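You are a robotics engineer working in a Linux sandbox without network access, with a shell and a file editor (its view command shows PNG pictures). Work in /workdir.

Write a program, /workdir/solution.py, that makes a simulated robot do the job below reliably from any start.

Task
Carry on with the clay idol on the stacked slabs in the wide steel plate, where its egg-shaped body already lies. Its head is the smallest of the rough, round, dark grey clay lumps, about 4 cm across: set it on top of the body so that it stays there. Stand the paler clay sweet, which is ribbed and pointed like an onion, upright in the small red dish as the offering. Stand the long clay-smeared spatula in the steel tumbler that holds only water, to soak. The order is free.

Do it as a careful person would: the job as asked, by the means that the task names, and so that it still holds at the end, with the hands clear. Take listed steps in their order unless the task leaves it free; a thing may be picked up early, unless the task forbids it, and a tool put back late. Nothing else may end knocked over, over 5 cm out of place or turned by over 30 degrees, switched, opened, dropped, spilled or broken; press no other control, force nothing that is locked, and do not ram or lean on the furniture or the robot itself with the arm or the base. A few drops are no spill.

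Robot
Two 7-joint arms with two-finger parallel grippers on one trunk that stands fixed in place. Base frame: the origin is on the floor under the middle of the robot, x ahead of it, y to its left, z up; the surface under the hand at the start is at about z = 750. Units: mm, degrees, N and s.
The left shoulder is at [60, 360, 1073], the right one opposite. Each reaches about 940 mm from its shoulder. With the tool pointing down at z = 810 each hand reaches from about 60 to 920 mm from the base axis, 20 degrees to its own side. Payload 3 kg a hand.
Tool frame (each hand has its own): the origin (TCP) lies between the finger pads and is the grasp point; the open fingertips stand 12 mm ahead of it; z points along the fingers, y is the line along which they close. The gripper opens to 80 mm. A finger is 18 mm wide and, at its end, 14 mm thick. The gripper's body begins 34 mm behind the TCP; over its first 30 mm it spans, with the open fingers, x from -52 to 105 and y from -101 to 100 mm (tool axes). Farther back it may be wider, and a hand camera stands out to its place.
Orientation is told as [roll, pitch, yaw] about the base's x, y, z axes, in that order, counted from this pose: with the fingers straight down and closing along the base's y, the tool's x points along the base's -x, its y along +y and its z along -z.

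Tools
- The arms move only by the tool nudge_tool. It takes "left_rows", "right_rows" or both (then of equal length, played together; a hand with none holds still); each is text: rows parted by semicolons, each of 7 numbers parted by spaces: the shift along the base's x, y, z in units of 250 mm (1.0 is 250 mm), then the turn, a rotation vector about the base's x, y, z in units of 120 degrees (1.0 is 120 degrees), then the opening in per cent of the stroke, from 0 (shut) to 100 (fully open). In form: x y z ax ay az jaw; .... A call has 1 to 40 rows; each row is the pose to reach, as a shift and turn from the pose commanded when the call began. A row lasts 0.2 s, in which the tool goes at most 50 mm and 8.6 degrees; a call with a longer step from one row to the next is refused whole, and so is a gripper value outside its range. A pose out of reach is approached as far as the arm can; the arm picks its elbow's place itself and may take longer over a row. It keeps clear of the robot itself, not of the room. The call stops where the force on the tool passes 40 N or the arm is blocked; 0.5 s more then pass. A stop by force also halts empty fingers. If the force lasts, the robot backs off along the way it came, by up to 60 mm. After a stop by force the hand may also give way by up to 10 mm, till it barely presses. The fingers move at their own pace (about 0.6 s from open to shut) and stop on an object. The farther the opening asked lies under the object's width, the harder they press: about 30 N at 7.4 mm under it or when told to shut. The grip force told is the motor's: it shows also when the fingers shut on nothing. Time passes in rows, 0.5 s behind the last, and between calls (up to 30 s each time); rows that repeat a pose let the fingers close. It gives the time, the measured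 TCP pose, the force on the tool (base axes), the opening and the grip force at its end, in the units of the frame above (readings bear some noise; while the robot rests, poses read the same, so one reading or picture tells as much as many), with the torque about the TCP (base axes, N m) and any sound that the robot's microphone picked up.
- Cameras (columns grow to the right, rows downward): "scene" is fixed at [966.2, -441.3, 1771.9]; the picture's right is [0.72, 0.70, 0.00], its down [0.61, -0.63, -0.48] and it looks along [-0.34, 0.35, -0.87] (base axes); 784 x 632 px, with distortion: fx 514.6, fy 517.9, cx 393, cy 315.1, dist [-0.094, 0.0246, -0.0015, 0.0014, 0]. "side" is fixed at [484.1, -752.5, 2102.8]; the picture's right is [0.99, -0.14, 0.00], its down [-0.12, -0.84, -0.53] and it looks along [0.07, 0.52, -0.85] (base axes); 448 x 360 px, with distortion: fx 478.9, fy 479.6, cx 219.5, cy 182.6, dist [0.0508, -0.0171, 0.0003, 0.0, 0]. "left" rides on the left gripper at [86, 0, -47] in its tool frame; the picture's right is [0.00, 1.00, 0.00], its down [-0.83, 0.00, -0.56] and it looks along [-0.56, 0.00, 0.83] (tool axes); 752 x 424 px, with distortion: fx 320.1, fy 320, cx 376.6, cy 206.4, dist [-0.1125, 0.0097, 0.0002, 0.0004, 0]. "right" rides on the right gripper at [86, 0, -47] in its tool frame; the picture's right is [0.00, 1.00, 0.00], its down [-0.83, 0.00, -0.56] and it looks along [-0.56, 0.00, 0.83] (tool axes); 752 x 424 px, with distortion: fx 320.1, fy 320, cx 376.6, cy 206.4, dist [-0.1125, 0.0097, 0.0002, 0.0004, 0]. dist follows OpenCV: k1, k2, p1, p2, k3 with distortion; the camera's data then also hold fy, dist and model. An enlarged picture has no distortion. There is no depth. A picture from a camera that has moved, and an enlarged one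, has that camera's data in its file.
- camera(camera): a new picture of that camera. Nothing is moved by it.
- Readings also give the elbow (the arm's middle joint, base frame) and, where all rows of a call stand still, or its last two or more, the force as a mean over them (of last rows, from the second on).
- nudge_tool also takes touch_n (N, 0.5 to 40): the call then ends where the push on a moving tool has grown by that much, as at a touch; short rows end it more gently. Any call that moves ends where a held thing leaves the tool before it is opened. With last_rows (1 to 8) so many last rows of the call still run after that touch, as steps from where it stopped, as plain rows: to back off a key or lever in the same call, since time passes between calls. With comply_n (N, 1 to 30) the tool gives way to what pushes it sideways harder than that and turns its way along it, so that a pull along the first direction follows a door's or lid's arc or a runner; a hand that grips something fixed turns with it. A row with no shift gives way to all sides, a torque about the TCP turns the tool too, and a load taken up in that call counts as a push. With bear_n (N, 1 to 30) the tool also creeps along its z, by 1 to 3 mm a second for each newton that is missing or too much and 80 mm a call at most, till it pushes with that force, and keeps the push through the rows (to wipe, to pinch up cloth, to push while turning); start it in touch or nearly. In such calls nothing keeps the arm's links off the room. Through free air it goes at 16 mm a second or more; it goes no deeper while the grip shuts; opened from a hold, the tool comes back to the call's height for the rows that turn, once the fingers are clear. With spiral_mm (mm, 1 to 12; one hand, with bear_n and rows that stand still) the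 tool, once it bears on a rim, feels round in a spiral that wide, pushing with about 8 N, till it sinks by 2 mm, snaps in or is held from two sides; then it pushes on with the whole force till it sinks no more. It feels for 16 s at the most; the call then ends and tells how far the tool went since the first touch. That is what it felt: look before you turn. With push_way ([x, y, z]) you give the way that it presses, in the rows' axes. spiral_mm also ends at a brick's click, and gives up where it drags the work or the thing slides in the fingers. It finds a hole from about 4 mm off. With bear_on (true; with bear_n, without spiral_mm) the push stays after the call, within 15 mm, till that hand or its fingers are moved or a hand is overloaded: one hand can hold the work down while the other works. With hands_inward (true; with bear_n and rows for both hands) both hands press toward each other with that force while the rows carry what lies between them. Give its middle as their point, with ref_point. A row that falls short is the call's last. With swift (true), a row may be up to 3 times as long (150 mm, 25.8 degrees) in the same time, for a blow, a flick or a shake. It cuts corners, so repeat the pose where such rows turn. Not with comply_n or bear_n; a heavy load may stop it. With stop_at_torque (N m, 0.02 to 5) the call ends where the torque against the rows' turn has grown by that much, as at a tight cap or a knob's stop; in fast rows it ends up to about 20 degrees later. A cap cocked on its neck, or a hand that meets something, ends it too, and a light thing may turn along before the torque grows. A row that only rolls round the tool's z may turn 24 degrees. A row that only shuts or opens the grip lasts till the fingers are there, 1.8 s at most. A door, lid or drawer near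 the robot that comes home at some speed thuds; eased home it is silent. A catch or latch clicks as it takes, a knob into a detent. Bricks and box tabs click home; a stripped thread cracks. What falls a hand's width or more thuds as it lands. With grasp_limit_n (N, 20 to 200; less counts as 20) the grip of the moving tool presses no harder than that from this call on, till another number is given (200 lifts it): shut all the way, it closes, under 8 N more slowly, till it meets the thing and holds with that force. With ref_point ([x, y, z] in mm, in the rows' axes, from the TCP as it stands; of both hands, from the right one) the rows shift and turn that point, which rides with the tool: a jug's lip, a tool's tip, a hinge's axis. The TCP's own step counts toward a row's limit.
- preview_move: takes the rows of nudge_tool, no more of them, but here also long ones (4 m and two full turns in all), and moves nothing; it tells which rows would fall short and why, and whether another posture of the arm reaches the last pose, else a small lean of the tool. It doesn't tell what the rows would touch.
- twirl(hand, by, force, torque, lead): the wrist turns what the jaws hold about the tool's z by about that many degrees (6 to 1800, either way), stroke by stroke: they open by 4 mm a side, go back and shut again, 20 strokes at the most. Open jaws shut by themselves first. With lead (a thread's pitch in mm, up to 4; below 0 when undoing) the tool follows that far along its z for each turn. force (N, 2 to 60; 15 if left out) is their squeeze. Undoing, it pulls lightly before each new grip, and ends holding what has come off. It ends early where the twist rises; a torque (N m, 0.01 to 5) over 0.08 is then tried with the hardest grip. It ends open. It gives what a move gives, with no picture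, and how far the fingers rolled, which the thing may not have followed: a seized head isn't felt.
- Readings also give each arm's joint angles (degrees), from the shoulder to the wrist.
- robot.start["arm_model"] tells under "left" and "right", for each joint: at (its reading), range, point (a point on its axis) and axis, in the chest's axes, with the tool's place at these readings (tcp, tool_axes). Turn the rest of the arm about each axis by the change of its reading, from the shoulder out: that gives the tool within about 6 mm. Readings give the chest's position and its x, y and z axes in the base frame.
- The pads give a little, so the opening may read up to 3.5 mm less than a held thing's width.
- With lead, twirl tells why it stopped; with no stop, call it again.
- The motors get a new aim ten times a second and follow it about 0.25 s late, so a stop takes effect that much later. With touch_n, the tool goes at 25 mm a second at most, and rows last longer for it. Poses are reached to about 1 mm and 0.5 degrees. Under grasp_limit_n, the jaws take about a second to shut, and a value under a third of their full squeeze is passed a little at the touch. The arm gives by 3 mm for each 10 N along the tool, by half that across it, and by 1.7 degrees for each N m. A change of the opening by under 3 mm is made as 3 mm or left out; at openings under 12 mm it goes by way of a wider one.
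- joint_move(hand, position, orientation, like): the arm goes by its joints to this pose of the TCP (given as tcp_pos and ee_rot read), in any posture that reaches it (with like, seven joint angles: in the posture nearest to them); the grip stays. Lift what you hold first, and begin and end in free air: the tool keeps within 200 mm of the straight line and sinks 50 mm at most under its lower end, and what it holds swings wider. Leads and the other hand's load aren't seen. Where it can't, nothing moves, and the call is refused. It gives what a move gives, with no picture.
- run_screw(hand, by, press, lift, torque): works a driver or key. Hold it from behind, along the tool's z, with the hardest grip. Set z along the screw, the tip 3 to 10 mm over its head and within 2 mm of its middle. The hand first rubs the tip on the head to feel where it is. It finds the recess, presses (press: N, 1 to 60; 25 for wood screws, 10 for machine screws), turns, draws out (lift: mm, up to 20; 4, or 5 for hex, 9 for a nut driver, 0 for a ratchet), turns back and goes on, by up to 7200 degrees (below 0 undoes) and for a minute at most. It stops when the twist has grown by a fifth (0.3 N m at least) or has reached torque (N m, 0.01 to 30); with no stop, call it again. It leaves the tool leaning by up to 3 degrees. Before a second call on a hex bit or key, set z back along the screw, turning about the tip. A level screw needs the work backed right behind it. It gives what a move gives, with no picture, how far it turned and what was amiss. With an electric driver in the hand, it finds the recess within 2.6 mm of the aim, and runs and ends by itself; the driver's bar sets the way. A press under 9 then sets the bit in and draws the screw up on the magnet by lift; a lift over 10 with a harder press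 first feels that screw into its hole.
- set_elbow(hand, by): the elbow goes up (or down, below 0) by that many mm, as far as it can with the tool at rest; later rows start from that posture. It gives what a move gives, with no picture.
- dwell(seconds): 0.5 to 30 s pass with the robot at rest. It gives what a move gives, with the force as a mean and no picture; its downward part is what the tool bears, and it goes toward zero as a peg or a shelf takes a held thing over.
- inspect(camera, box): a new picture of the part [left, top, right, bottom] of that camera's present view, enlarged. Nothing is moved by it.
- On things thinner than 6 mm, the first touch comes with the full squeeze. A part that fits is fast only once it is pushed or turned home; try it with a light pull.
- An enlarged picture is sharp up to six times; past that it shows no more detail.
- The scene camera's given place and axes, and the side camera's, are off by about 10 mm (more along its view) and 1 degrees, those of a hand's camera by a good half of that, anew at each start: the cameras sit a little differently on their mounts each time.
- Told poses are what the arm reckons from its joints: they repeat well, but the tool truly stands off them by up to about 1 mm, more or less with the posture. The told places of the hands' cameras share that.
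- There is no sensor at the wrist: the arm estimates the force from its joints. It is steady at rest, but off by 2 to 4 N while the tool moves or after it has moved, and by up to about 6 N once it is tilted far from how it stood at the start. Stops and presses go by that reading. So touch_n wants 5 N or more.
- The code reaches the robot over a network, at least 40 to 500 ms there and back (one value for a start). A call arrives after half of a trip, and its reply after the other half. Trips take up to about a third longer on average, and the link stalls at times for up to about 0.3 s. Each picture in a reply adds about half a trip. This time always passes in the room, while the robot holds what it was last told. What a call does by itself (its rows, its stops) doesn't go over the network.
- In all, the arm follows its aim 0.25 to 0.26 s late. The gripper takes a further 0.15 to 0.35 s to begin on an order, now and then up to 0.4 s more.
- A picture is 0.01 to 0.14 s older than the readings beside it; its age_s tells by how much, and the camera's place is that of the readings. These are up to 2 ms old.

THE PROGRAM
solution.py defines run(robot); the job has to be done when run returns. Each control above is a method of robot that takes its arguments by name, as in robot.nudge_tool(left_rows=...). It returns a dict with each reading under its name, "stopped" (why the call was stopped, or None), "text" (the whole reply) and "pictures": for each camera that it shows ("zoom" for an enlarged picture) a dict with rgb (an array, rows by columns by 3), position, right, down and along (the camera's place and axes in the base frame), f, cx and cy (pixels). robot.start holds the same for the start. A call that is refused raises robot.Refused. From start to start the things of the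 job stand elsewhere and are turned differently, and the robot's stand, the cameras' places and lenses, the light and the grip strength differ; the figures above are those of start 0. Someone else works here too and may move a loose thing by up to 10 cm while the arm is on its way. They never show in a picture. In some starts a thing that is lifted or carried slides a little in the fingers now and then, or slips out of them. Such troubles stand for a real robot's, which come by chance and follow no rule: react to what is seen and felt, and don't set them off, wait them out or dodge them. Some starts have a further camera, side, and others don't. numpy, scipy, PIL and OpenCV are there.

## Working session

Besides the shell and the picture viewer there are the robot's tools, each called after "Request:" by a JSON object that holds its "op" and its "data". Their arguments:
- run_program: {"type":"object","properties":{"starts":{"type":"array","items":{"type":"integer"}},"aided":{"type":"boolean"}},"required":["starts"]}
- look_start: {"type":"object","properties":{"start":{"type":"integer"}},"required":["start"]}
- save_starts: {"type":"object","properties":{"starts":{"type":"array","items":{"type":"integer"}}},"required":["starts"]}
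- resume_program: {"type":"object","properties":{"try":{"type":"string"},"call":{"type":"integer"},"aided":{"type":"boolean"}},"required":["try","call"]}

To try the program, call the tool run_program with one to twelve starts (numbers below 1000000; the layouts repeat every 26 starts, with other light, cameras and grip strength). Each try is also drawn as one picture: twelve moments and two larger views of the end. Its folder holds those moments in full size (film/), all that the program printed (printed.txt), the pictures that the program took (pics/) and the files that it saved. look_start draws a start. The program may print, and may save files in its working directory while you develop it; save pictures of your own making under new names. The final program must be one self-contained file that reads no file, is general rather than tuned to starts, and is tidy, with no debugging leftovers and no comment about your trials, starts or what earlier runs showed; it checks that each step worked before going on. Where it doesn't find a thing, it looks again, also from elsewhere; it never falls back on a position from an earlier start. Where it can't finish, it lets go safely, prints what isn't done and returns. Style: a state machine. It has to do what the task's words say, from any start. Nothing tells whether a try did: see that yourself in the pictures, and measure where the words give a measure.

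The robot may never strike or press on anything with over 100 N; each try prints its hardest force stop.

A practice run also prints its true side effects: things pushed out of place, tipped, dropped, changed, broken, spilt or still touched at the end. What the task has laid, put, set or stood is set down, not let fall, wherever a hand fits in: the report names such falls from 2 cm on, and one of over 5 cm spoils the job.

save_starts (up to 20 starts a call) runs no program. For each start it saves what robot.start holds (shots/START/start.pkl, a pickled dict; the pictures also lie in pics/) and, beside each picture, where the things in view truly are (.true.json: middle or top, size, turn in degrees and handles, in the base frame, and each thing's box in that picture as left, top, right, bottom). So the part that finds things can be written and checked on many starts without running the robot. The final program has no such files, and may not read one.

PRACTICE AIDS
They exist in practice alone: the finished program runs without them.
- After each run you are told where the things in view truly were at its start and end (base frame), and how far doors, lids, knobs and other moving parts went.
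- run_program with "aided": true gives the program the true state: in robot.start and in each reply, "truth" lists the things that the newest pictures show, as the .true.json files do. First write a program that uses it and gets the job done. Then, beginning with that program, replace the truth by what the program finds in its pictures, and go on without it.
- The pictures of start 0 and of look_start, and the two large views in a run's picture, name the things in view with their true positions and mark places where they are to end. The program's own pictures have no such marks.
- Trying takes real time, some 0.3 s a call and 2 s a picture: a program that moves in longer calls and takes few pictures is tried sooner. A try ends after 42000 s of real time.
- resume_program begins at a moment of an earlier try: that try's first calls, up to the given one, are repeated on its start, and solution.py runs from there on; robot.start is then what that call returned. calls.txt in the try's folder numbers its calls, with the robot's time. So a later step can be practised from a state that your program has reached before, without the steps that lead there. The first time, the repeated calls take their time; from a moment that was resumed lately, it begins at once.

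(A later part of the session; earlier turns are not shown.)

View /workdir/runs/009_start4/film.png

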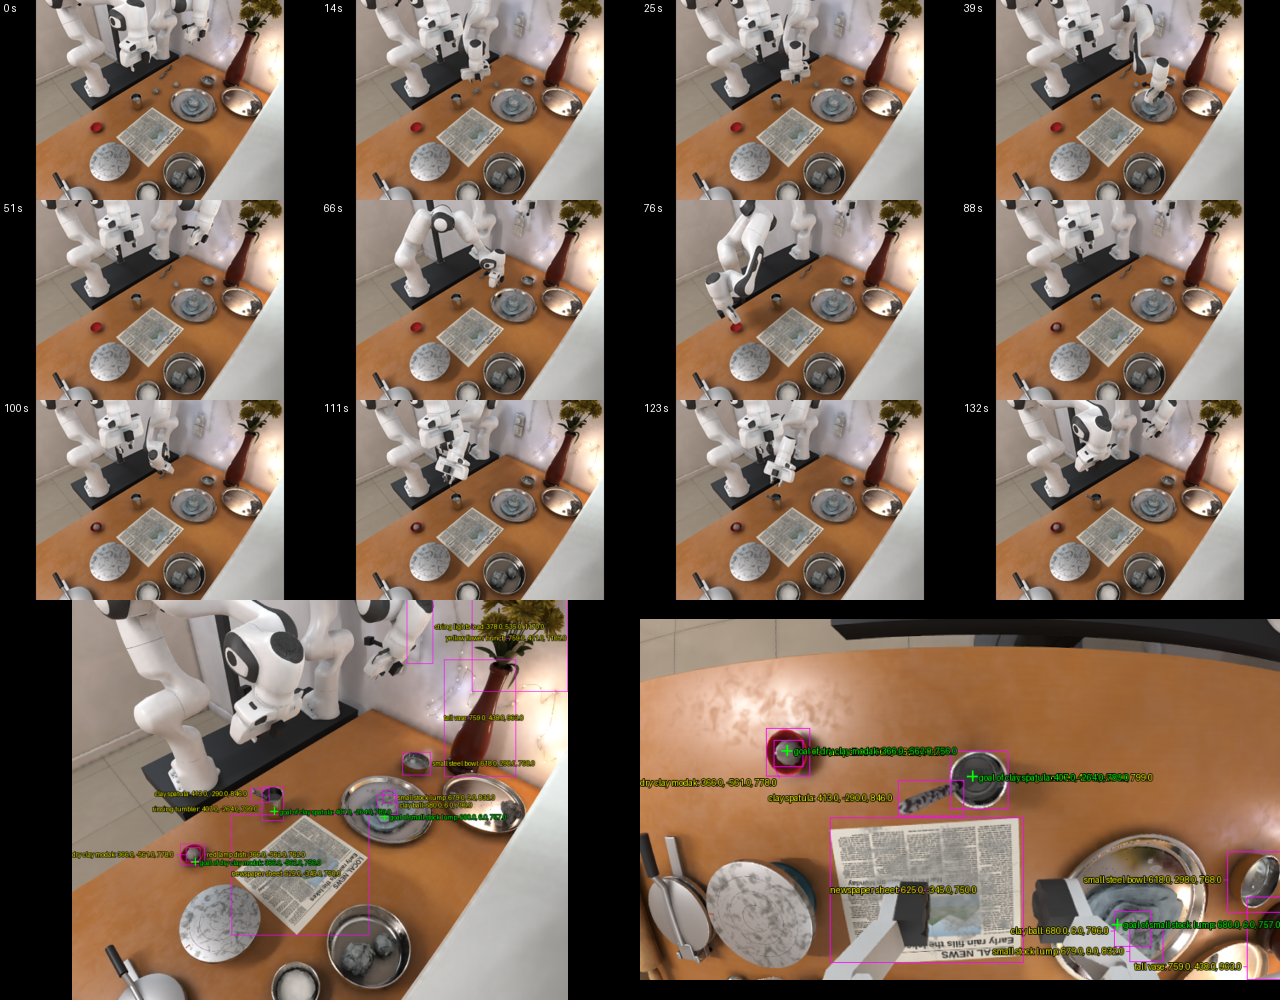

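```bash
cd /workdir; ls; ls my my/parts runs
```

```text
my
pics
runs
shots
solution.py
start0
my:
a.png
camu.py
e1.py
e2.py
e3.py
e4.py
e4b.py
e5.py
e6.py
e7.py
keys.py
kin0.py
lib0.py
m0.png
m1.png
m2.png
mont.py
ov.py
parts
summ.py
summ2.py

my/parts:
dbg.py
p0_head.py
p1_kin.py
p2_hand.py

runs:
003_start0
004_start7
005_start11
006_start1
007_start0
007_start1
007_start10
007_start11
007_start2
007_start3
007_start4
007_start5
007_start6
007_start7
007_start8
007_start9
008_start6
008_start7
009_start0
009_start4
009_start8
```

```bash
cd /workdir; cat my/parts/p0_head.py my/parts/p1_kin.py my/parts/dbg.py
```

```text
"""Set the head on the clay idol, stand the sweet in the red dish and the spatula in the tumbler."""
import cv2
import numpy as np
from scipy import ndimage
from scipy.optimize import least_squares
from scipy.spatial.transform import Rotation

TABLE = 750.0
UP = np.array([0.0, 0.0, 1.0])
FINGERS_DOWN = np.diag([-1.0, 1.0, -1.0])
LENS = np.array([86.0, 0.0, -47.0])      # the hand camera's place in the tool frame
WALL_FITTINGS = 42.0                     # sockets, plugs and leads stand out from the wall


NO_LOAD = np.zeros((0, 4))
MAST = (-166.0, 0.0, 35.0, 2000.0, 0.0)  # the robot's own mast, as a cylinder
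FREE_AIR = 8.0                           # clearance at the ends of a swing
WAY_CLEAR = 22.0                         # clearance on the way
PARKED = np.radians([5, -30, 0, 125, 0, 80, 5])


# --------------------------------------------------------------------------- geometry

def unit(v):
    v = np.asarray(v, float)
    return v / np.linalg.norm(v, axis=-1, keepdims=True)


def turn(axis, degrees):
    return Rotation.from_rotvec(unit(axis) * degrees, degrees=True).as_matrix()


def heading(degrees):
    return np.array([np.cos(np.radians(degrees)), np.sin(np.radians(degrees)), 0.0])


def bearing(v):
    return float(np.degrees(np.arctan2(v[1], v[0])))


def at(point, z):
    return np.array([point[0], point[1], z], float)


def apart(a, b):
    """Distance as seen from above."""
    return float(np.hypot(a[0] - b[0], a[1] - b[1]))


def attitude(yaw, lean=0.0):
    """Tool axes for a yaw; a positive lean points the fingers toward the camera's side."""
    return turn(UP, yaw) @ turn([0, 1, 0], lean) @ FINGERS_DOWN


# --------------------------------------------------------------------------- arm model

def tool_balls(opening, outward):
    """Balls (x, y, z, radius) in the tool frame that cover the fingers, gripper and camera."""
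    half = opening / 2
    balls = []
    for s in (-1, 1):
        balls += [(x, s * (half + 7), z, 7) for x in (-3, 3) for z in (5, -6)]
        balls += [(0, s * (half + 15), z, 11) for z in (-19, -31)]
        balls += [(13 * s, y, -42, 8) for y in np.linspace(-93, 93, 11)]
        balls += [(-44, 13 * s, z, 8) for z in (-42, -68)]
        balls += [(97, 11 * s, -44, 10), (104, 11 * s, -60, 10), (75, 11 * s, -58, 10)]
    balls += [(0, y, -72, 30) for y in np.linspace(-73, 73, 5)]
    balls += [(92, 0, -60, 21), (65, 0, -80, 13), (45, 0, -95, 13),
              (0, 0, -125, 46), (0, 60 * outward, -128, 32)]
    return np.array(balls, float)


class Chain:
    """Kinematics of one arm, for many postures at once."""

    def __init__(self, start, side):
        model = start["arm_model"][side]
        chest = np.array(start["chest position"])
        self.outward = 1 if side == "left" else -1
        self.zero = np.radians(model["at"])
        self.limits = np.radians(model["range"]) + np.radians([5, -5])
        self.limits[3] = np.clip(self.limits[3], *np.radians([38, 163]))
        self.points = np.array(model["point"]) + chest
        self.axes = unit(model["axis"])
        self.tcp = np.array(model["tcp"]) + chest
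        self.tool = np.array(model["tool_axes"]).T
        self.shoulder = self.points[0]
        self.cross = np.array([np.cross(np.eye(3), a) for a in self.axes])
        self.link_of, self.link_balls = self._link_balls()

    def _link_balls(self):
        shoulder, upper, elbow, wrist = self.points[[1, 2, 3, 5]]
        fore = self.axes[4] * np.sign(self.axes[4] @ (wrist - elbow))
        inward = -self.outward * self.axes[5] * np.sign(self.axes[5][1])
        balls = [(2, shoulder + (upper - shoulder) * s, 62) for s in (0.5, 0.75)]
        balls += [(3, elbow + self.axes[3] * s, 60) for s in (-55, 0, 55)]
        balls += [(4, wrist - fore * s, 62) for s in (340, 280, 220)]
        balls += [(4, wrist - fore * s + inward * 80, 42) for s in (160, 110, 60)]
        balls += [(4, wrist + inward * 75, 57), (5, wrist, 57)]
        balls += [(5, self.tcp - self.tool[:, 2] * s, 50) for s in (170, 210, 250)]
        return np.array([b[0] for b in balls]), np.array([[*b[1], b[2]] for b in balls])

    def links(self, q):
        """Turn and shift of every link from where it stood at the model's readings."""
        d = (q - self.zero)[:, :, None, None]
        own = np.eye(3) + np.sin(d) * self.cross + (1 - np.cos(d)) * (self.cross @ self.cross)
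        move = self.points - np.einsum("nkij,kj->nki", own, self.points)
        for k in range(1, 7):
            move[:, k] = move[:, k - 1] + np.einsum("nij,nj->ni", own[:, k - 1], move[:, k])
            own[:, k] = own[:, k - 1] @ own[:, k]
        return own, move

    def pose(self, q):
        turns, shifts = self.links(q[None])
        return turns[0, 6] @ self.tcp + shifts[0, 6], turns[0, 6] @ self.tool

    def balls(self, q, carried):
        """Centres and radii of the balls on the links, followed by those riding on the tool."""
        turns, shifts = self.links(q)
        arm = np.einsum("nkij,kj->nki", turns[:, self.link_of], self.link_balls[:, :3])
        tool = np.einsum("nij,kj->nki", turns[:, 6], carried[:, :3] @ self.tool.T + self.tcp)
        centres = np.concatenate([arm + shifts[:, self.link_of], tool + shifts[:, 6:]], axis=1)
        return centres, np.r_[self.link_balls[:, 3], carried[:, 3]]

    def solve(self, q, place, axes, steps):
        """Least joint motion toward the poses, as the arm does it. Tells which were reached."""
        for _ in range(steps):
            turns, shifts = self.links(q)
            tcp = turns[:, 6] @ self.tcp + shifts[:, 6]
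            spin = np.einsum("nkij,kj->nki", turns, self.axes)
            pivots = np.einsum("nkij,kj->nki", turns, self.points) + shifts
            rows = np.concatenate([np.cross(spin, tcp[:, None] - pivots) / 1000, spin], axis=2)
            twist = Rotation.from_matrix(axes @ (turns[:, 6] @ self.tool).transpose(0, 2, 1))
            error = np.concatenate([(place - tcp) / 1000, twist.as_rotvec()], axis=1)
            gram = rows.transpose(0, 2, 1) @ rows + 1e-4 * np.eye(6)
            step = (rows @ np.linalg.solve(gram, error[:, :, None]))[:, :, 0]
            step /= np.maximum(1, np.abs(step).max(axis=1, keepdims=True) / 0.35)
            q = np.clip(q + step, *self.limits.T)
        return q, np.abs(error).max(axis=1) < 5e-4

    def seeds(self, place):
        """Postures with the elbow up, swung to either side, that face the place."""
        facing = -self.outward * bearing(place - self.shoulder)
        return np.radians([[facing - 0.75 * swing, 20, swing, 115, 0, 50, roll]
                           for swing in (-75, -45, -20, 0, 20, 45, 75) for roll in (-130, 30)])


class Room:
    """What the arms have to keep clear of: the table, the side wall and upright cylinders."""

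    def __init__(self):
        self.wall = np.inf
        self.posts = {}

    def put(self, name, *cylinders):
        """A cylinder is x, y, radius, top and, if it does not stand on the table, bottom."""
        self.posts[name] = np.array([(*c, 0.0)[:5] for c in cylinders], float).reshape(-1, 5)

    def drop(self, name):
        self.posts.pop(name, None)

    def gaps(self, centres, radii, ignore=()):
        """Each ball's distance to the nearest of the things and the wall."""
        fittings = np.interp(centres[..., 2] + radii, [TABLE + 100, TABLE + 230], [4, WALL_FITTINGS])
        gap = self.wall - fittings - centres[..., 1] - radii
        for name, posts in self.posts.items():
            if name not in ignore:
                for post in posts:
                    gap = np.minimum(gap, post_gap(centres, radii, post))
        return gap


def post_gap(centres, radii, post):
    x, y, radius, top, bottom = post
    across = np.hypot(centres[..., 0] - x, centres[..., 1] - y) - radius
    along = np.maximum(centres[..., 2] - top, bottom - centres[..., 2])
    outside = np.hypot(np.maximum(across, 0), np.maximum(along, 0))
    return outside + np.minimum(np.maximum(across, along), 0) - radii


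TRUTH={}
def note(*a): print('   #',*a)
def take_truth(r):
    for x in r.get('truth') or []: TRUTH[x['name']]=x
def trace(rig,control,a,r):
    take_truth(r)
    h=a.get('hand') or ('left' if 'left_rows' in a else 'right')
    extra={k:v for k,v in a.items() if k in('touch_n','grasp_limit_n','bear_n')}
    print('%.1f'%r['t'],control[:5],h,r[h+'_tcp_pos'],r[h+'_ee_rot'],'F',r[h+'_contact_force'],'w',r[h+'_width'],r[h+'_grip_force'],extra or '',(r['stopped'] or '')[:110], np.round(r[h+'_joint angles']).astype(int) if control=='joint_move' else '')
def tell(*names):
    for n in names:
        t=TRUTH.get(n)
        if t: print('      T',n,t.get('centre',t.get('top')),t.get('yaw'),t.get('tilt'),t.get('top_z',t.get('foot_top_z')))
```

```bash
cd /workdir; cat my/parts/p2_hand.py
```

```text
# --------------------------------------------------------------------------- motion

class Setback(Exception):
    """A step did not work out; the state machine looks again and goes on from there."""


class Hand:
    """One arm with its gripper and camera."""

    def __init__(self, rig, side):
        self.rig, self.side = rig, side
        self.chain = Chain(rig.reply, side)
        self.other = None
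        self.load = NO_LOAD
        self.opening = min(80.0, self.width)
        self.place, self.axes = self.measured()
        self.lens_error = np.zeros(3)

    # readings

    def read(self, name):
        return self.rig.reply[f"{self.side}_{name}"]

    @property
    def posture(self):
        return np.radians(self.read("joint angles"))

    @property
    def width(self):
        return self.read("width")

    @property
    def squeeze(self):
        return self.read("grip_force")

    def measured(self):
        axes = Rotation.from_euler("xyz", self.read("ee_rot"), degrees=True).as_matrix()
        return np.array(self.read("tcp_pos"), float), axes @ FINGERS_DOWN

    # planning

    def clearance(self, q, opening=None, load=None, ignore=()):
        """For each posture, how far the arm and its load are from touching anything."""
        tool = tool_balls(self.opening if opening is None else opening, self.chain.outward)
        tool[tool[:, 2] < -34, 3] += 4
        load = self.load if load is None else load
        centres, radii = self.chain.balls(q, np.vstack([tool, load]))
        links = len(self.chain.link_of)
        radii[:links] += 8
        gap = np.minimum(self.rig.room.gaps(centres, radii, ignore), centres[..., 2] - radii - TABLE)
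        gap = np.minimum(gap, post_gap(centres, radii, MAST))
        for hand in (self, self.other):
            column = (*hand.chain.shoulder[:2], 100, hand.chain.shoulder[2] + 70, 0)
            gap[:, 8:] = np.minimum(gap[:, 8:], post_gap(centres[:, 8:], radii[8:], column))
        least = gap.min(axis=1)
        other = self.other.chain
        bulky = np.vstack([tool_balls(80, other.outward), self.other.load])
        far, far_radii = other.balls(self.other.posture[None], bulky[bulky[:, 3] > 20])
        beside = [(centre, radius + 35) for centre, radius in zip(far[0], far_radii)]
        beside += [(centres[:, k:k + 1], radii[k]) for k in range(7)]
        for k, (centre, radius) in enumerate(beside):
            first = 0 if k < len(far_radii) else links
            gaps = np.linalg.norm(centres[:, first:] - centre, axis=2) - radii[first:] - radius
            least = np.minimum(least, gaps.min(axis=1))
        return least

    def follow(self, q, start, end, **scene):
        """Predict straight tool moves: the last postures and the least clearance on the way."""
        twist = Rotation.from_matrix(end[1] @ start[1].transpose(0, 2, 1)).as_rotvec()
        steps = int(max(np.linalg.norm(end[0] - start[0], axis=1).max() / 20,
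                        np.linalg.norm(twist, axis=1).max() / 0.1)) + 1
        least = np.full(len(q), np.inf)
        for s in np.arange(1, steps + 1) / steps:
            axes = Rotation.from_rotvec(twist * s).as_matrix() @ start[1]
            q, reached = self.chain.solve(q, start[0] + (end[0] - start[0]) * s, axes, 4)
            least = np.minimum(least, np.where(reached, self.clearance(q, **scene), -np.inf))
        return q, least

    def rank(self, options, **scene):
        """Options are (cost, poses): a pose to swing to, then poses reached in straight lines.

        Gives (cost, index of the option, posture for its first pose) for all that are free.
        """
        seeds = [np.vstack([self.chain.seeds(poses[0][0]), self.posture]) for _, poses in options]
        which = np.repeat(np.arange(len(options)), len(seeds[0]))
        stages = [tuple(np.array([poses[k][part] for _, poses in options]) for part in (0, 1))
                  for k in range(len(options[0][1]))]
        first, free = self.chain.solve(np.vstack(seeds), stages[0][0][which], stages[0][1][which], 24)
        first, which = first[free], which[free]
        if not len(first):
            return []
        least = self.clearance(first, **{**scene, "ignore": ()}) - FREE_AIR
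        q = first
        strain = self.strain(q)
        for start, end in zip(stages, stages[1:]):
            q, gap = self.follow(q, (start[0][which], start[1][which]),
                                 (end[0][which], end[1][which]), **scene)
            least = np.minimum(least, gap)
            strain = np.maximum(strain, self.strain(q))
        own = scene.get("roomy", 0)
        cost = (np.array([c for c, _ in options])[which] + strain
                + 0.15 * np.abs(first - self.posture).sum(axis=1))
        return sorted(((cost[k], which[k], first[k]) for k in np.flatnonzero(least >= 0)),
                      key=lambda entry: entry[0])

    def strain(self, q):
        """A cost for postures near a joint's limit, a stretched arm or a locked wrist."""
        slack = np.minimum(q - self.chain.limits[:, 0], self.chain.limits[:, 1] - q)
        near = np.clip(1 - slack / np.radians(15), 0, None)
        locked = np.abs(np.sin(q[:, 4])) * np.exp(-(q[:, 5] / 0.45) ** 2)
        return 1.5 * (near ** 2).sum(axis=1) + 0.5 * locked + 0.3 * np.abs(q[:, 4])

    def route(self, goal):
        """Postures that lead to the goal through free air by plain joint moves, or None."""
        start = self.posture
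        ends = self.clearance(np.array([start, goal]))

        def free(path):
            legs = [np.linspace(a, b, int(np.abs(b - a).max() / 0.03) + 2) for a, b in zip(path, path[1:])]
            q = np.vstack(legs)
            away = [np.abs(q - end).max(axis=1) for end in (start, goal)]
            need = np.minimum(ends[0] - 2 + 60 * away[0], ends[1] - 2 + 60 * away[1])
            return (self.clearance(q) >= np.minimum(need, WAY_CLEAR)).all()

        def raised(q, by):
            place, axes = self.chain.pose(q)
            return self.chain.solve(q[None], place + by * UP, axes[None], 12)[0][0]

        middle = (start + goal) / 2
        paths = [[start, goal]]
        for by in (50, 100, 170, 260):
            paths += [[start, raised(middle, by), goal], [start, raised(start, by), goal],
                      [start, raised(goal, by), goal],
                      [start, raised(start, by), raised(goal, by), goal]]
        for path in paths:
            if free(path):
                return path[1:]
        dice = np.random.default_rng(0)
        vias = np.clip(raised(middle, 150) + dice.normal(0, 0.45, (400, 7)), *self.chain.limits.T)
        vias = vias[self.clearance(vias) > 2 * WAY_CLEAR]
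        leave, arrive = raised(start, 60), raised(goal, 60)
        for via in sorted(vias, key=lambda q: np.abs(q - middle).sum())[:40]:
            for path in ([start, via, goal], [start, leave, via, arrive, goal]):
                if free(path):
                    return path[1:]
        return None

    # moving

    def go(self, options, **scene):
        """Swing to the first pose of the best option that can be reached; gives its index."""
        for _, index, posture in self.rank(options, **scene)[:8]:
            if self.travel(posture):
                return index
        raise Setback(f"the {self.side} arm finds no free way")

    def travel(self, goal):
        for _ in range(3):
            path = self.route(goal)
            if path is None:
                return False
            if all(self.swing(posture) for posture in path):
                return True
        return False

    def swing(self, goal):
        """Go to a posture in a straight line of the joints. Tells whether it got there."""
        start = self.posture
        parts = int(np.abs(goal - start).max() / np.radians(75)) + 1
        for posture in np.linspace(start, goal, parts + 1)[1:]:
            place, axes = self.chain.pose(posture)
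            angles = Rotation.from_matrix(axes @ FINGERS_DOWN).as_euler("xyz", degrees=True)
            try:
                stopped = self.rig.call("joint_move", hand=self.side, position=place.tolist(),
                                        orientation=angles.tolist(), like=np.degrees(posture).tolist())
            except self.rig.robot.Refused as refusal:
                note("refused", refusal)
                return False
            self.place, self.axes = self.measured() if stopped else (place, axes)
            if stopped:
                raise Setback(stopped)
            if np.abs(self.posture - posture).max() > np.radians(8):
                note("other posture", np.degrees(posture).round(), self.read("joint angles"))
                return False
        return True

    def glide(self, place=None, axes=None, opening=None, pace=25.0, rest=0, **limits):
        """Move the tool in a straight line, by `pace` mm a row. Gives the reason of a stop."""
        place = self.place if place is None else np.array(place, float)
        axes = self.axes if axes is None else axes
        self.opening = self.opening if opening is None else float(np.clip(opening, 0, 80))
        shift = place - self.place
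        twist = Rotation.from_matrix(axes @ self.axes.T).as_rotvec(degrees=True)
        count = int(max(np.linalg.norm(shift) / pace, np.linalg.norm(twist) / 6)) + 1
        count = min(count, 40 - rest)
        shares = [k / count for k in range(1, count + 1)] + [1.0] * rest
        rows = "; ".join(" ".join(f"{v:.5f}" for v in (*shift * s / 250, *twist * s / 120,
                                                      self.opening / 0.8)) for s in shares)
        stopped = self.rig.call("nudge_tool", **{f"{self.side}_rows": rows}, **limits)
        self.place, self.axes = self.measured() if stopped else (place, axes)
        return stopped

    def can_glide(self, place, axes=None, **scene):
        axes = self.axes if axes is None else axes
        _, least = self.follow(self.posture[None], (self.place[None], self.axes[None]),
                               (np.array([place], float), axes[None]), **scene)
        return least[0] >= 0

    def park(self):
        """Fold the arm up over its own shoulder, out of the other one's way."""
        if np.abs(self.posture - PARKED).max() > 0.1 and not self.travel(PARKED):
            raise Setback(f"the {self.side} arm cannot get out of the way")


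class Rig:
    """The robot's controls, its latest readings and the room."""

    def __init__(self, robot):
        self.robot = robot
        self.reply = robot.start
        self.room = Room()
        self.left, self.right = Hand(self, "left"), Hand(self, "right")
        self.left.other, self.right.other = self.right, self.left

    def call(self, control, **arguments):
        self.reply = getattr(self.robot, control)(**arguments)
        trace(self, control, arguments, self.reply)
        return self.reply["stopped"]
```

```bash
cd /workdir; cat my/e4.py my/e7.py; cat my/camu.py my/mont.py my/lib0.py
```

```text
def pr(pic,P):
    d=np.array(P,float)-pic['position']; x,y,z=d@pic['right'],d@pic['down'],d@pic['along']
    x/=z;y/=z;k=pic.get('dist',[0]*5);r2=x*x+y*y;g=1+k[0]*r2+k[1]*r2*r2
    return np.array([pic['cx']+pic['f']*x*g,pic['cy']+pic.get('fy',pic['f'])*y*g])
def C(n): return np.array(TRUTH[n].get('centre',TRUTH[n].get('top')),float)
def room_from_truth(rig):
    rm=rig.room; b=C('clay ball'); rm.wall=548+b[1]-6
    rm.put('vase',(b[0]+79,b[1]+432,66,1177),(b[0]+79,b[1]+415,130,1450,1150))
    rm.put('bowl',(b[0]-62,b[1]+292,55,787)); rm.put('plate',(b[0]-9,b[1]+20,160,770)); rm.put('idol',(*b[:2],45,820))
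    rm.put('tumbler',(*C('rinsing tumbler')[:2],36,849)); rm.put('dish',(*C('red diya')[:2],36,774))
    rm.put('head',(*C('small stock lump')[:2],23,C('small stock lump')[2]+21)); rm.put('sweet',(*C('dry clay modak')[:2],20,C('dry clay modak')[2]+23))
    s=C('clay spatula'); d=heading(TRUTH['clay spatula']['yaw']); rm.put('spatula',*[(*(s+d*k)[:2],16,785) for k in range(-90,91,30)])
def shot(rig,hand,P=None,half=None):
    r=rig.robot.camera(camera=hand); take_truth(r); pic=r['pictures'][hand]
    if P is not None:
        u=pr(pic,P); k=half*pic['f']/((np.array(P)-pic['position'])@pic['along'])
        rig.robot.inspect(camera=hand,box=[int(u[0]-k*1.77),int(u[1]-k),int(u[0]+k*1.77),int(u[1]+k)])
def look_opts(P,dist,slant,yaws):
    o=[]
    for yw in yaws:
        R=attitude(yw,34-slant); o.append((0,[(P-R@np.array([-.56,0,.83])*dist-R@LENS,R)]))
    return o
import sys, pickle, traceback
SH=[]
def grab(rig,hand,tag,P=None,half=None):
    def keep(r,key):
        take_truth(r); pic=dict(r['pictures'][key]); pic['png']=cv2.imencode('.png',pic.pop('rgb')[:,:,::-1])[1]
        SH.append(dict(tag=tag,zoom=key=='zoom',side=hand.side,pic=pic,pose=hand.measured(),width=hand.width,truth=dict(TRUTH))); return pic
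    pic=keep(rig.robot.camera(camera=hand.side),hand.side)
    if P is not None:
        for P in np.array(P,float).reshape(-1,3):
            u=pr(pic,P); k=half*pic['f']/((np.array(P)-pic['position'])@pic['along'])
            if 20<u[0]<730 and 10<u[1]<400: keep(rig.robot.inspect(camera=hand.side,box=[int(u[0]-k*1.77),int(u[1]-k),int(u[0]+k*1.77),int(u[1]+k)]),'zoom')
def run(robot):
    out=sys.stdout; sys.stdout=open('log.txt','w')
    try:
        take_truth(robot.start); rig=Rig(robot); L,R=rig.left,rig.right
        rig.room.wall=548
        for h,y in ((L,230),(R,-280)):
            A=attitude(0,25); h.go([(0,[(np.array([370,y,1180])-A@LENS,A)])])
        grab(rig,L,'survey',[C('small stock lump'),C('dry clay modak')],45); grab(rig,R,'survey',[C('rinsing tumbler')+[0,0,49]],60)
        for job in (head,sweet,spat):
            for k in range(2):
                try:
                    room_from_truth(rig); print('JOB',job.__name__); job(rig); break
                except Setback as e:
                    print('SETBACK',e)
                    for h in (L,R):
                        if len(h.load):
                            h.load=NO_LOAD; h.glide(h.place+60*UP,opening=60); rig.call('dwell',seconds=2); grab(rig,h,'lost')
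                            take_truth(robot.camera(camera='scene')); tell('small stock lump','dry clay modak','clay spatula')
    except Exception: traceback.print_exc(file=sys.stdout)
    finally: sys.stdout.close(); sys.stdout=out; pickle.dump(SH,open('shots.pkl','wb'))
def ok(s):
    if s and 'left the tool' in s: raise Setback(s)
YAWS=range(-180,180,15)
def pick_opts(c,leans):
    return [(abs(l)/12+abs(y)/400,[(c-attitude(y,l)[:,2]*40+60*UP,attitude(y,l)),(c-attitude(y,l)[:,2]*40,attitude(y,l)),(c,attitude(y,l))]) for y in YAWS for l in leans]
def approach(rig,h,name,optsf,key,half,**scene):
    for k in range(3):
        c=C(name); o=optsf(); i=h.go(o,**scene); grab(rig,h,'hover '+key,c,half)
        if apart(C(name),c)<3: break
        print('MOVED',name,c,C(name)); room_from_truth(rig)
    for p in o[i][1][1:-1]: h.glide(*p)
    h.glide(*o[i][1][-1],touch_n=8,pace=5); grab(rig,h,'around '+key); tell(name); return i
def head(rig):
    L=rig.left; rig.right.park(); L.glide(opening=56)
    approach(rig,L,'small stock lump',lambda:pick_opts(C('small stock lump')+[0,0,2.5],(0,12,-12,22,32,40)),'head',40,ignore=('head',))
    for w in np.arange(45,26,-3.1):
        L.glide(opening=w,grasp_limit_n=20)
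        if L.squeeze>4:
            L.glide(rest=1)
            if L.squeeze>4: break
    else: raise Setback('nothing')
    L.load=np.array([[0,0,0,22.]]); rig.room.drop('head'); A=L.axes
    ok(L.glide(L.place-A[:,2]*40)); ok(L.glide(L.place+50*UP)); grab(rig,L,'held head'); tell('small stock lump')
    b=C('clay ball'); o=[]
    for y in YAWS:
        B=turn(UP,y)@A; o.append((2*(1-abs(B[1,1])),[(at(b,925),B),(at(b,833),B)]))
    L.go(o,ignore=('idol',)); grab(rig,L,'body0',b+[0,0,10],55); tell('small stock lump','clay ball')
    ok(L.glide(at(b,925)+L.axes[:,1]*35)); grab(rig,L,'body1',b+[0,0,10],55)
    ok(L.glide(at(b,925)-L.axes[:,1]*35)); grab(rig,L,'body2',b+[0,0,10],55); b=C('clay ball')
    ok(L.glide(at(b,880))); ok(L.glide(at(b,850))); grab(rig,L,'low head'); tell('small stock lump')
    ok(L.glide(at(b,820),pace=2,touch_n=5)); L.glide(L.place-4*UP,pace=2,rest=3); L.glide(L.place+3*UP,pace=2)
    L.glide(opening=L.width+5); L.glide(opening=58); L.load=NO_LOAD; L.glide(at(b,925),pace=15); tell('small stock lump')
    grab(rig,L,'done0',b+[0,0,25],55); L.glide(at(b,925)+L.axes[:,1]*35); grab(rig,L,'done1',b+[0,0,25],55); tell('small stock lump')
def sweet(rig):
    R=rig.right; rig.left.park(); R.glide(opening=56)
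    approach(rig,R,'dry clay modak',lambda:pick_opts(at(C('dry clay modak'),770.5),(0,10,-10,20)),'sweet',40,ignore=('sweet',))
    R.glide(opening=0,grasp_limit_n=25,rest=1); R.load=np.array([[0,0,6,21.]]); rig.room.drop('sweet'); A=R.axes
    ok(R.glide(R.place+90*UP)); grab(rig,R,'held sweet'); tell('dry clay modak')
    for k in range(3):
        d=C('red diya'); R.go([(0,[(at(d,870),turn(UP,y)@A),(at(d,788),turn(UP,y)@A)]) for y in YAWS],ignore=('dish',)); grab(rig,R,'hover dish',d,55); tell('dry clay modak')
        if apart(d,C('red diya'))<3: break
        print('MOVED dish',d,C('red diya')); room_from_truth(rig)
    ok(R.glide(at(d,800))); ok(R.glide(at(d,787),pace=2,touch_n=5)); grab(rig,R,'low sweet'); tell('dry clay modak')
    R.glide(opening=R.width+6,rest=1); R.load=NO_LOAD; R.glide(at(d,870)); grab(rig,R,'done sweet',d+[0,0,15],55); tell('dry clay modak')
def spat(rig):
    L=rig.left; rig.right.park(); L.glide(opening=36); st={}
    def frame():
        d=heading(TRUTH['clay spatula']['yaw']); return at(C('clay spatula'),750)-102*d,d
    def load_of(P,A):
        B,d=frame(); pts=[(7,8,8),(30,10,8),(85,15,8),(105,17,7),(125,5,8),(145,5,14),(170,11,11),(200,17,6)]
        return np.array([[*(A.T@(B+d*s+UP*z-P)),r] for s,z,r in pts]),A.T@(B+207*d+19*UP-P)
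    def drops(P,A):
        B,d=frame(); ld,tip=load_of(P,A); t=C('rinsing tumbler'); o=[]; side=np.cross(UP,d); long=unit(A@tip)
        for lean in (17,):
            for y in YAWS:
                Q=turn(UP,y)@turn(side,90-lean+np.degrees(np.arcsin(long[2])))@A; ax=Q@unit(tip)
                end=at(t,803)+ax*(44/-ax[2])-Q@tip; out=end-ax*65
                o.append((0,[(out+55*UP,Q),(out,Q),(end,Q)]))
        return o,ld
    def opts():
        B,d=frame(); o=[]
        for flip in (0,1):
            for l in (-18,-10,0,10,20,28,35):
                A=attitude(bearing(d)+180*(1-flip),l); z=max(763.3,752.5+12*np.cos(np.radians(l))+9*abs(np.sin(np.radians(l))))
                P=at(B+60*d,z); o.append(((35-(l if not flip else -l))/25+flip*.5,[(P+110*UP,A),(P+30*UP,A),(P,A)]))
        rk=L.rank(o,ignore=('spatula',)); seen=set()
        for c,i,q in rk:
            if i in seen: continue
            seen.add(i); dr,ld=drops(*o[i][1][-1])
            if L.rank(dr,ignore=('tumbler','spatula'),load=ld): print('spat option',i); st['o']=o[i]; return [o[i]]
        raise Setback('no spatula plan %d'%len(rk))
    s=C('clay spatula'); yw=TRUTH['clay spatula']['yaw']
    L.go(look_opts(s,240,10,[yw+90,yw-90,yw+60,yw-60,yw+120,yw-120])+look_opts(s,260,34,[yw+90,yw-90,yw+60,yw-60,yw+120,yw-120])); grab(rig,L,'look spat',s,75)
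    approach(rig,L,'clay spatula',opts,'spat',75,ignore=('spatula',))
    L.glide(opening=0,grasp_limit_n=45,rest=1); P,A=L.place,L.axes; dr,L.load=drops(P,A); rig.room.drop('spatula')
    def rel():
        p,a=L.measured(); print('   REL',np.round(a.T@(C('clay spatula')-p)),TRUTH['clay spatula']['tilt'])
    grab(rig,L,'grip spat'); rel(); ok(L.glide(P+110*UP)); grab(rig,L,'held spat'); rel()
    t=C('rinsing tumbler'); i=L.go(dr,ignore=('tumbler',)); grab(rig,L,'over spat'); rel(); take_truth(rig.robot.camera(camera='scene')); e=at(C('rinsing tumbler')-t,0)
    if apart(e,[0,0])>3: print('MOVED tumbler',t,e); L.glide(L.place+e)
    ok(L.glide(dr[i][1][1][0]+e,pace=12)); grab(rig,L,'in spat'); ok(L.glide(dr[i][1][2][0]+e,pace=5,touch_n=5)); grab(rig,L,'low spat'); rel()
    L.glide(opening=36,rest=3); L.load=NO_LOAD; grab(rig,L,'free spat'); tell('clay spatula')
    L.glide(L.place-L.axes[:,2]*70); rig.call('dwell',seconds=2); grab(rig,L,'done spat'); tell('clay spatula','rinsing tumbler')
    rig.room.put('tumbler',(*C('rinsing tumbler')[:2],36,849),(*C('clay spatula')[:2],50,945)); L.park()
    for h,y in ((L,230),(rig.right,-280)):
        A=attitude(0,25); h.go([(0,[(np.array([370,y,1180])-A@LENS,A)])]); grab(rig,h,'final')
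import numpy as np, cv2, json, pickle
def load(path):
    d=json.load(open(path+'.json')); d={k:(np.array(v) if isinstance(v,list) else v) for k,v in d.items()}
    d['rgb']=cv2.imread(path+'.png')[:,:,::-1].copy(); return d
def ray(p,uv):
    K=np.array([[p['f'],0,p['cx']],[0,p.get('fy',p['f']),p['cy']],[0,0,1]])
    n=cv2.undistortPoints(np.array([[uv]],float),K,np.array(p.get('dist',np.zeros(5)),float))[0,0]
    d=n[0]*p['right']+n[1]*p['down']+p['along']; return d/np.linalg.norm(d)
def tri(obs):
    A=np.zeros((3,3));b=np.zeros(3)
    for p,uv in obs:
        d=ray(p,uv);M=np.eye(3)-np.outer(d,d);A+=M;b+=M@p['position']
    return np.linalg.solve(A,b)
def onz(p,uv,z):
    d=ray(p,uv); return p['position']+d*(z-p['position'][2])/d[2]
import cv2, numpy as np, sys
out=sys.argv[1]; cols=int(sys.argv[2]); W=int(sys.argv[3])
ims=[]
for f in sys.argv[4:]:
    i=cv2.imread(f); i=cv2.resize(i,(W,int(i.shape[0]*W/i.shape[1])),interpolation=cv2.INTER_AREA if i.shape[1]>W else cv2.INTER_CUBIC)
    cv2.putText(i,f.split('/')[-1][:-4],(3,14),0,.45,(0,255,255),1); ims.append(i)
H=max(i.shape[0] for i in ims)
ims=[np.pad(i,((0,H-i.shape[0]),(0,0),(0,0))) for i in ims]
while len(ims)%cols: ims.append(np.zeros_like(ims[0]))
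cv2.imwrite(out,np.vstack([np.hstack(ims[k:k+cols]) for k in range(0,len(ims),cols)]))
import numpy as np, pickle, time
from scipy.spatial.transform import Rotation as Rot
R0=np.diag([-1.,1.,-1.])
def rpy(r,p,y): return Rot.from_euler('xyz',[r,p,y],degrees=True).as_matrix()@R0
class Bot:
    def __init__(s,robot):
        s.r=robot; s.last=robot.start; s.jaw={'left':robot.start['left_width']/.8,'right':robot.start['right_width']/.8}; s.truth={}; s.note(robot.start); s.log=[]
    def note(s,r):
        if 'left_tcp_pos' in r: s.last=r
        t=r.get('truth')
        if t:
            for x in (t['things'] if isinstance(t,dict) else t): s.truth[x['name']]=x
        return r
    def pose(s,h): return np.array(s.last[h+'_tcp_pos'],float), rpy(*s.last[h+'_ee_rot'])
    def move(s,h,p=None,R=None,jaw=None,step=45,astep=8,hold=0,**kw):
        p0,Ra=s.pose(h)
        p=p0 if p is None else np.array(p,float); R=Ra if R is None else R
        if jaw is not None: s.jaw[h]=jaw
        d=p-p0; w=Rot.from_matrix(R@Ra.T).as_rotvec(degrees=True)
        n=max(1,int(np.ceil(max(np.linalg.norm(d)/step,np.linalg.norm(w)/astep))))
        n=min(n,40-hold)
        rows=[]
        for i in list(range(1,n+1))+[n]*hold:
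            rows.append(' '.join('%.5f'%v for v in [*(d*i/n/250),*(w*i/n/120),min(100,s.jaw[h])]))
        r=s.note(s.r.nudge_tool(**{h+'_rows':'; '.join(rows)},**kw))
        print('move',h,np.round(p,1),'->',r[h+'_tcp_pos'],r[h+'_ee_rot'],'F',r[h+'_contact_force'],'w',r[h+'_width'],r[h+'_grip_force'],r['stopped'],'q',r[h+'_joint angles'],r[h+'_elbow'])
        return r
    def cam(s,c): return s.note(s.r.camera(camera=c))
    def zoom(s,c,box): return s.note(s.r.inspect(camera=c,box=[int(v) for v in box]))
def proj(pic,P):
    d=np.array(P,float)-pic['position']; x,y,z=d@pic['right'],d@pic['down'],d@pic['along']
    x/=z;y/=z;k=pic.get('dist',[0]*5);r2=x*x+y*y;g=1+k[0]*r2+k[1]*r2*r2
    return np.array([pic['cx']+pic['f']*x*g,pic['cy']+pic.get('fy',pic['f'])*y*g])
```

```bash
cd /workdir; ls shots | head -50 | tr '\n' ' '; ls shots/0 shots/0/pics; ls runs/009_start4 runs/009_start4/pics | head -80
```

```text
0 1 10 11 12 13 14 15 16 17 18 19 2 20 21 22 23 24 25 26 27 28 29 3 30 31 32 33 34 35 36 37 38 39 4 5 6 7 8 9 shots/0:
pics
start.pkl

shots/0/pics:
000_left.json
000_left.png
000_left.true.json
000_right.json
000_right.png
000_right.true.json
000_scene.json
000_scene.png
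000_scene.true.json
000_side.json
000_side.png
000_side.true.json
runs/009_start4:
calls.txt
film
film.png
log.txt
pics
printed.txt
shots.pkl
solution.py

runs/009_start4/pics:
000_left.json
000_left.png
000_right.json
000_right.png
000_scene.json
000_scene.png
000_side.json
000_side.png
003_left.json
003_left.png
004_zoom.json
004_zoom.png
005_zoom.json
005_zoom.png
006_right.json
006_right.png
007_zoom.json
007_zoom.png
013_left.json
013_left.png
014_zoom.json
014_zoom.png
017_left.json
017_left.png
026_left.json
026_left.png
028_left.json
028_left.png
029_zoom.json
029_zoom.png
031_left.json
031_left.png
032_zoom.json
032_zoom.png
035_left.json
035_left.png
036_zoom.json
036_zoom.png
039_left.json
039_left.png
048_left.json
048_left.png
049_zoom.json
049_zoom.png
051_left.json
051_left.png
052_zoom.json
052_zoom.png
059_right.json
059_right.png
060_zoom.json
060_zoom.png
063_right.json
063_right.png
067_right.json
067_right.png
072_right.json
072_right.png
074_zoom.json
074_zoom.png
077_right.json
077_right.png
081_right.json
081_right.png
082_zoom.json
082_zoom.png
090_left.json
090_left.png
091_zoom.json
```

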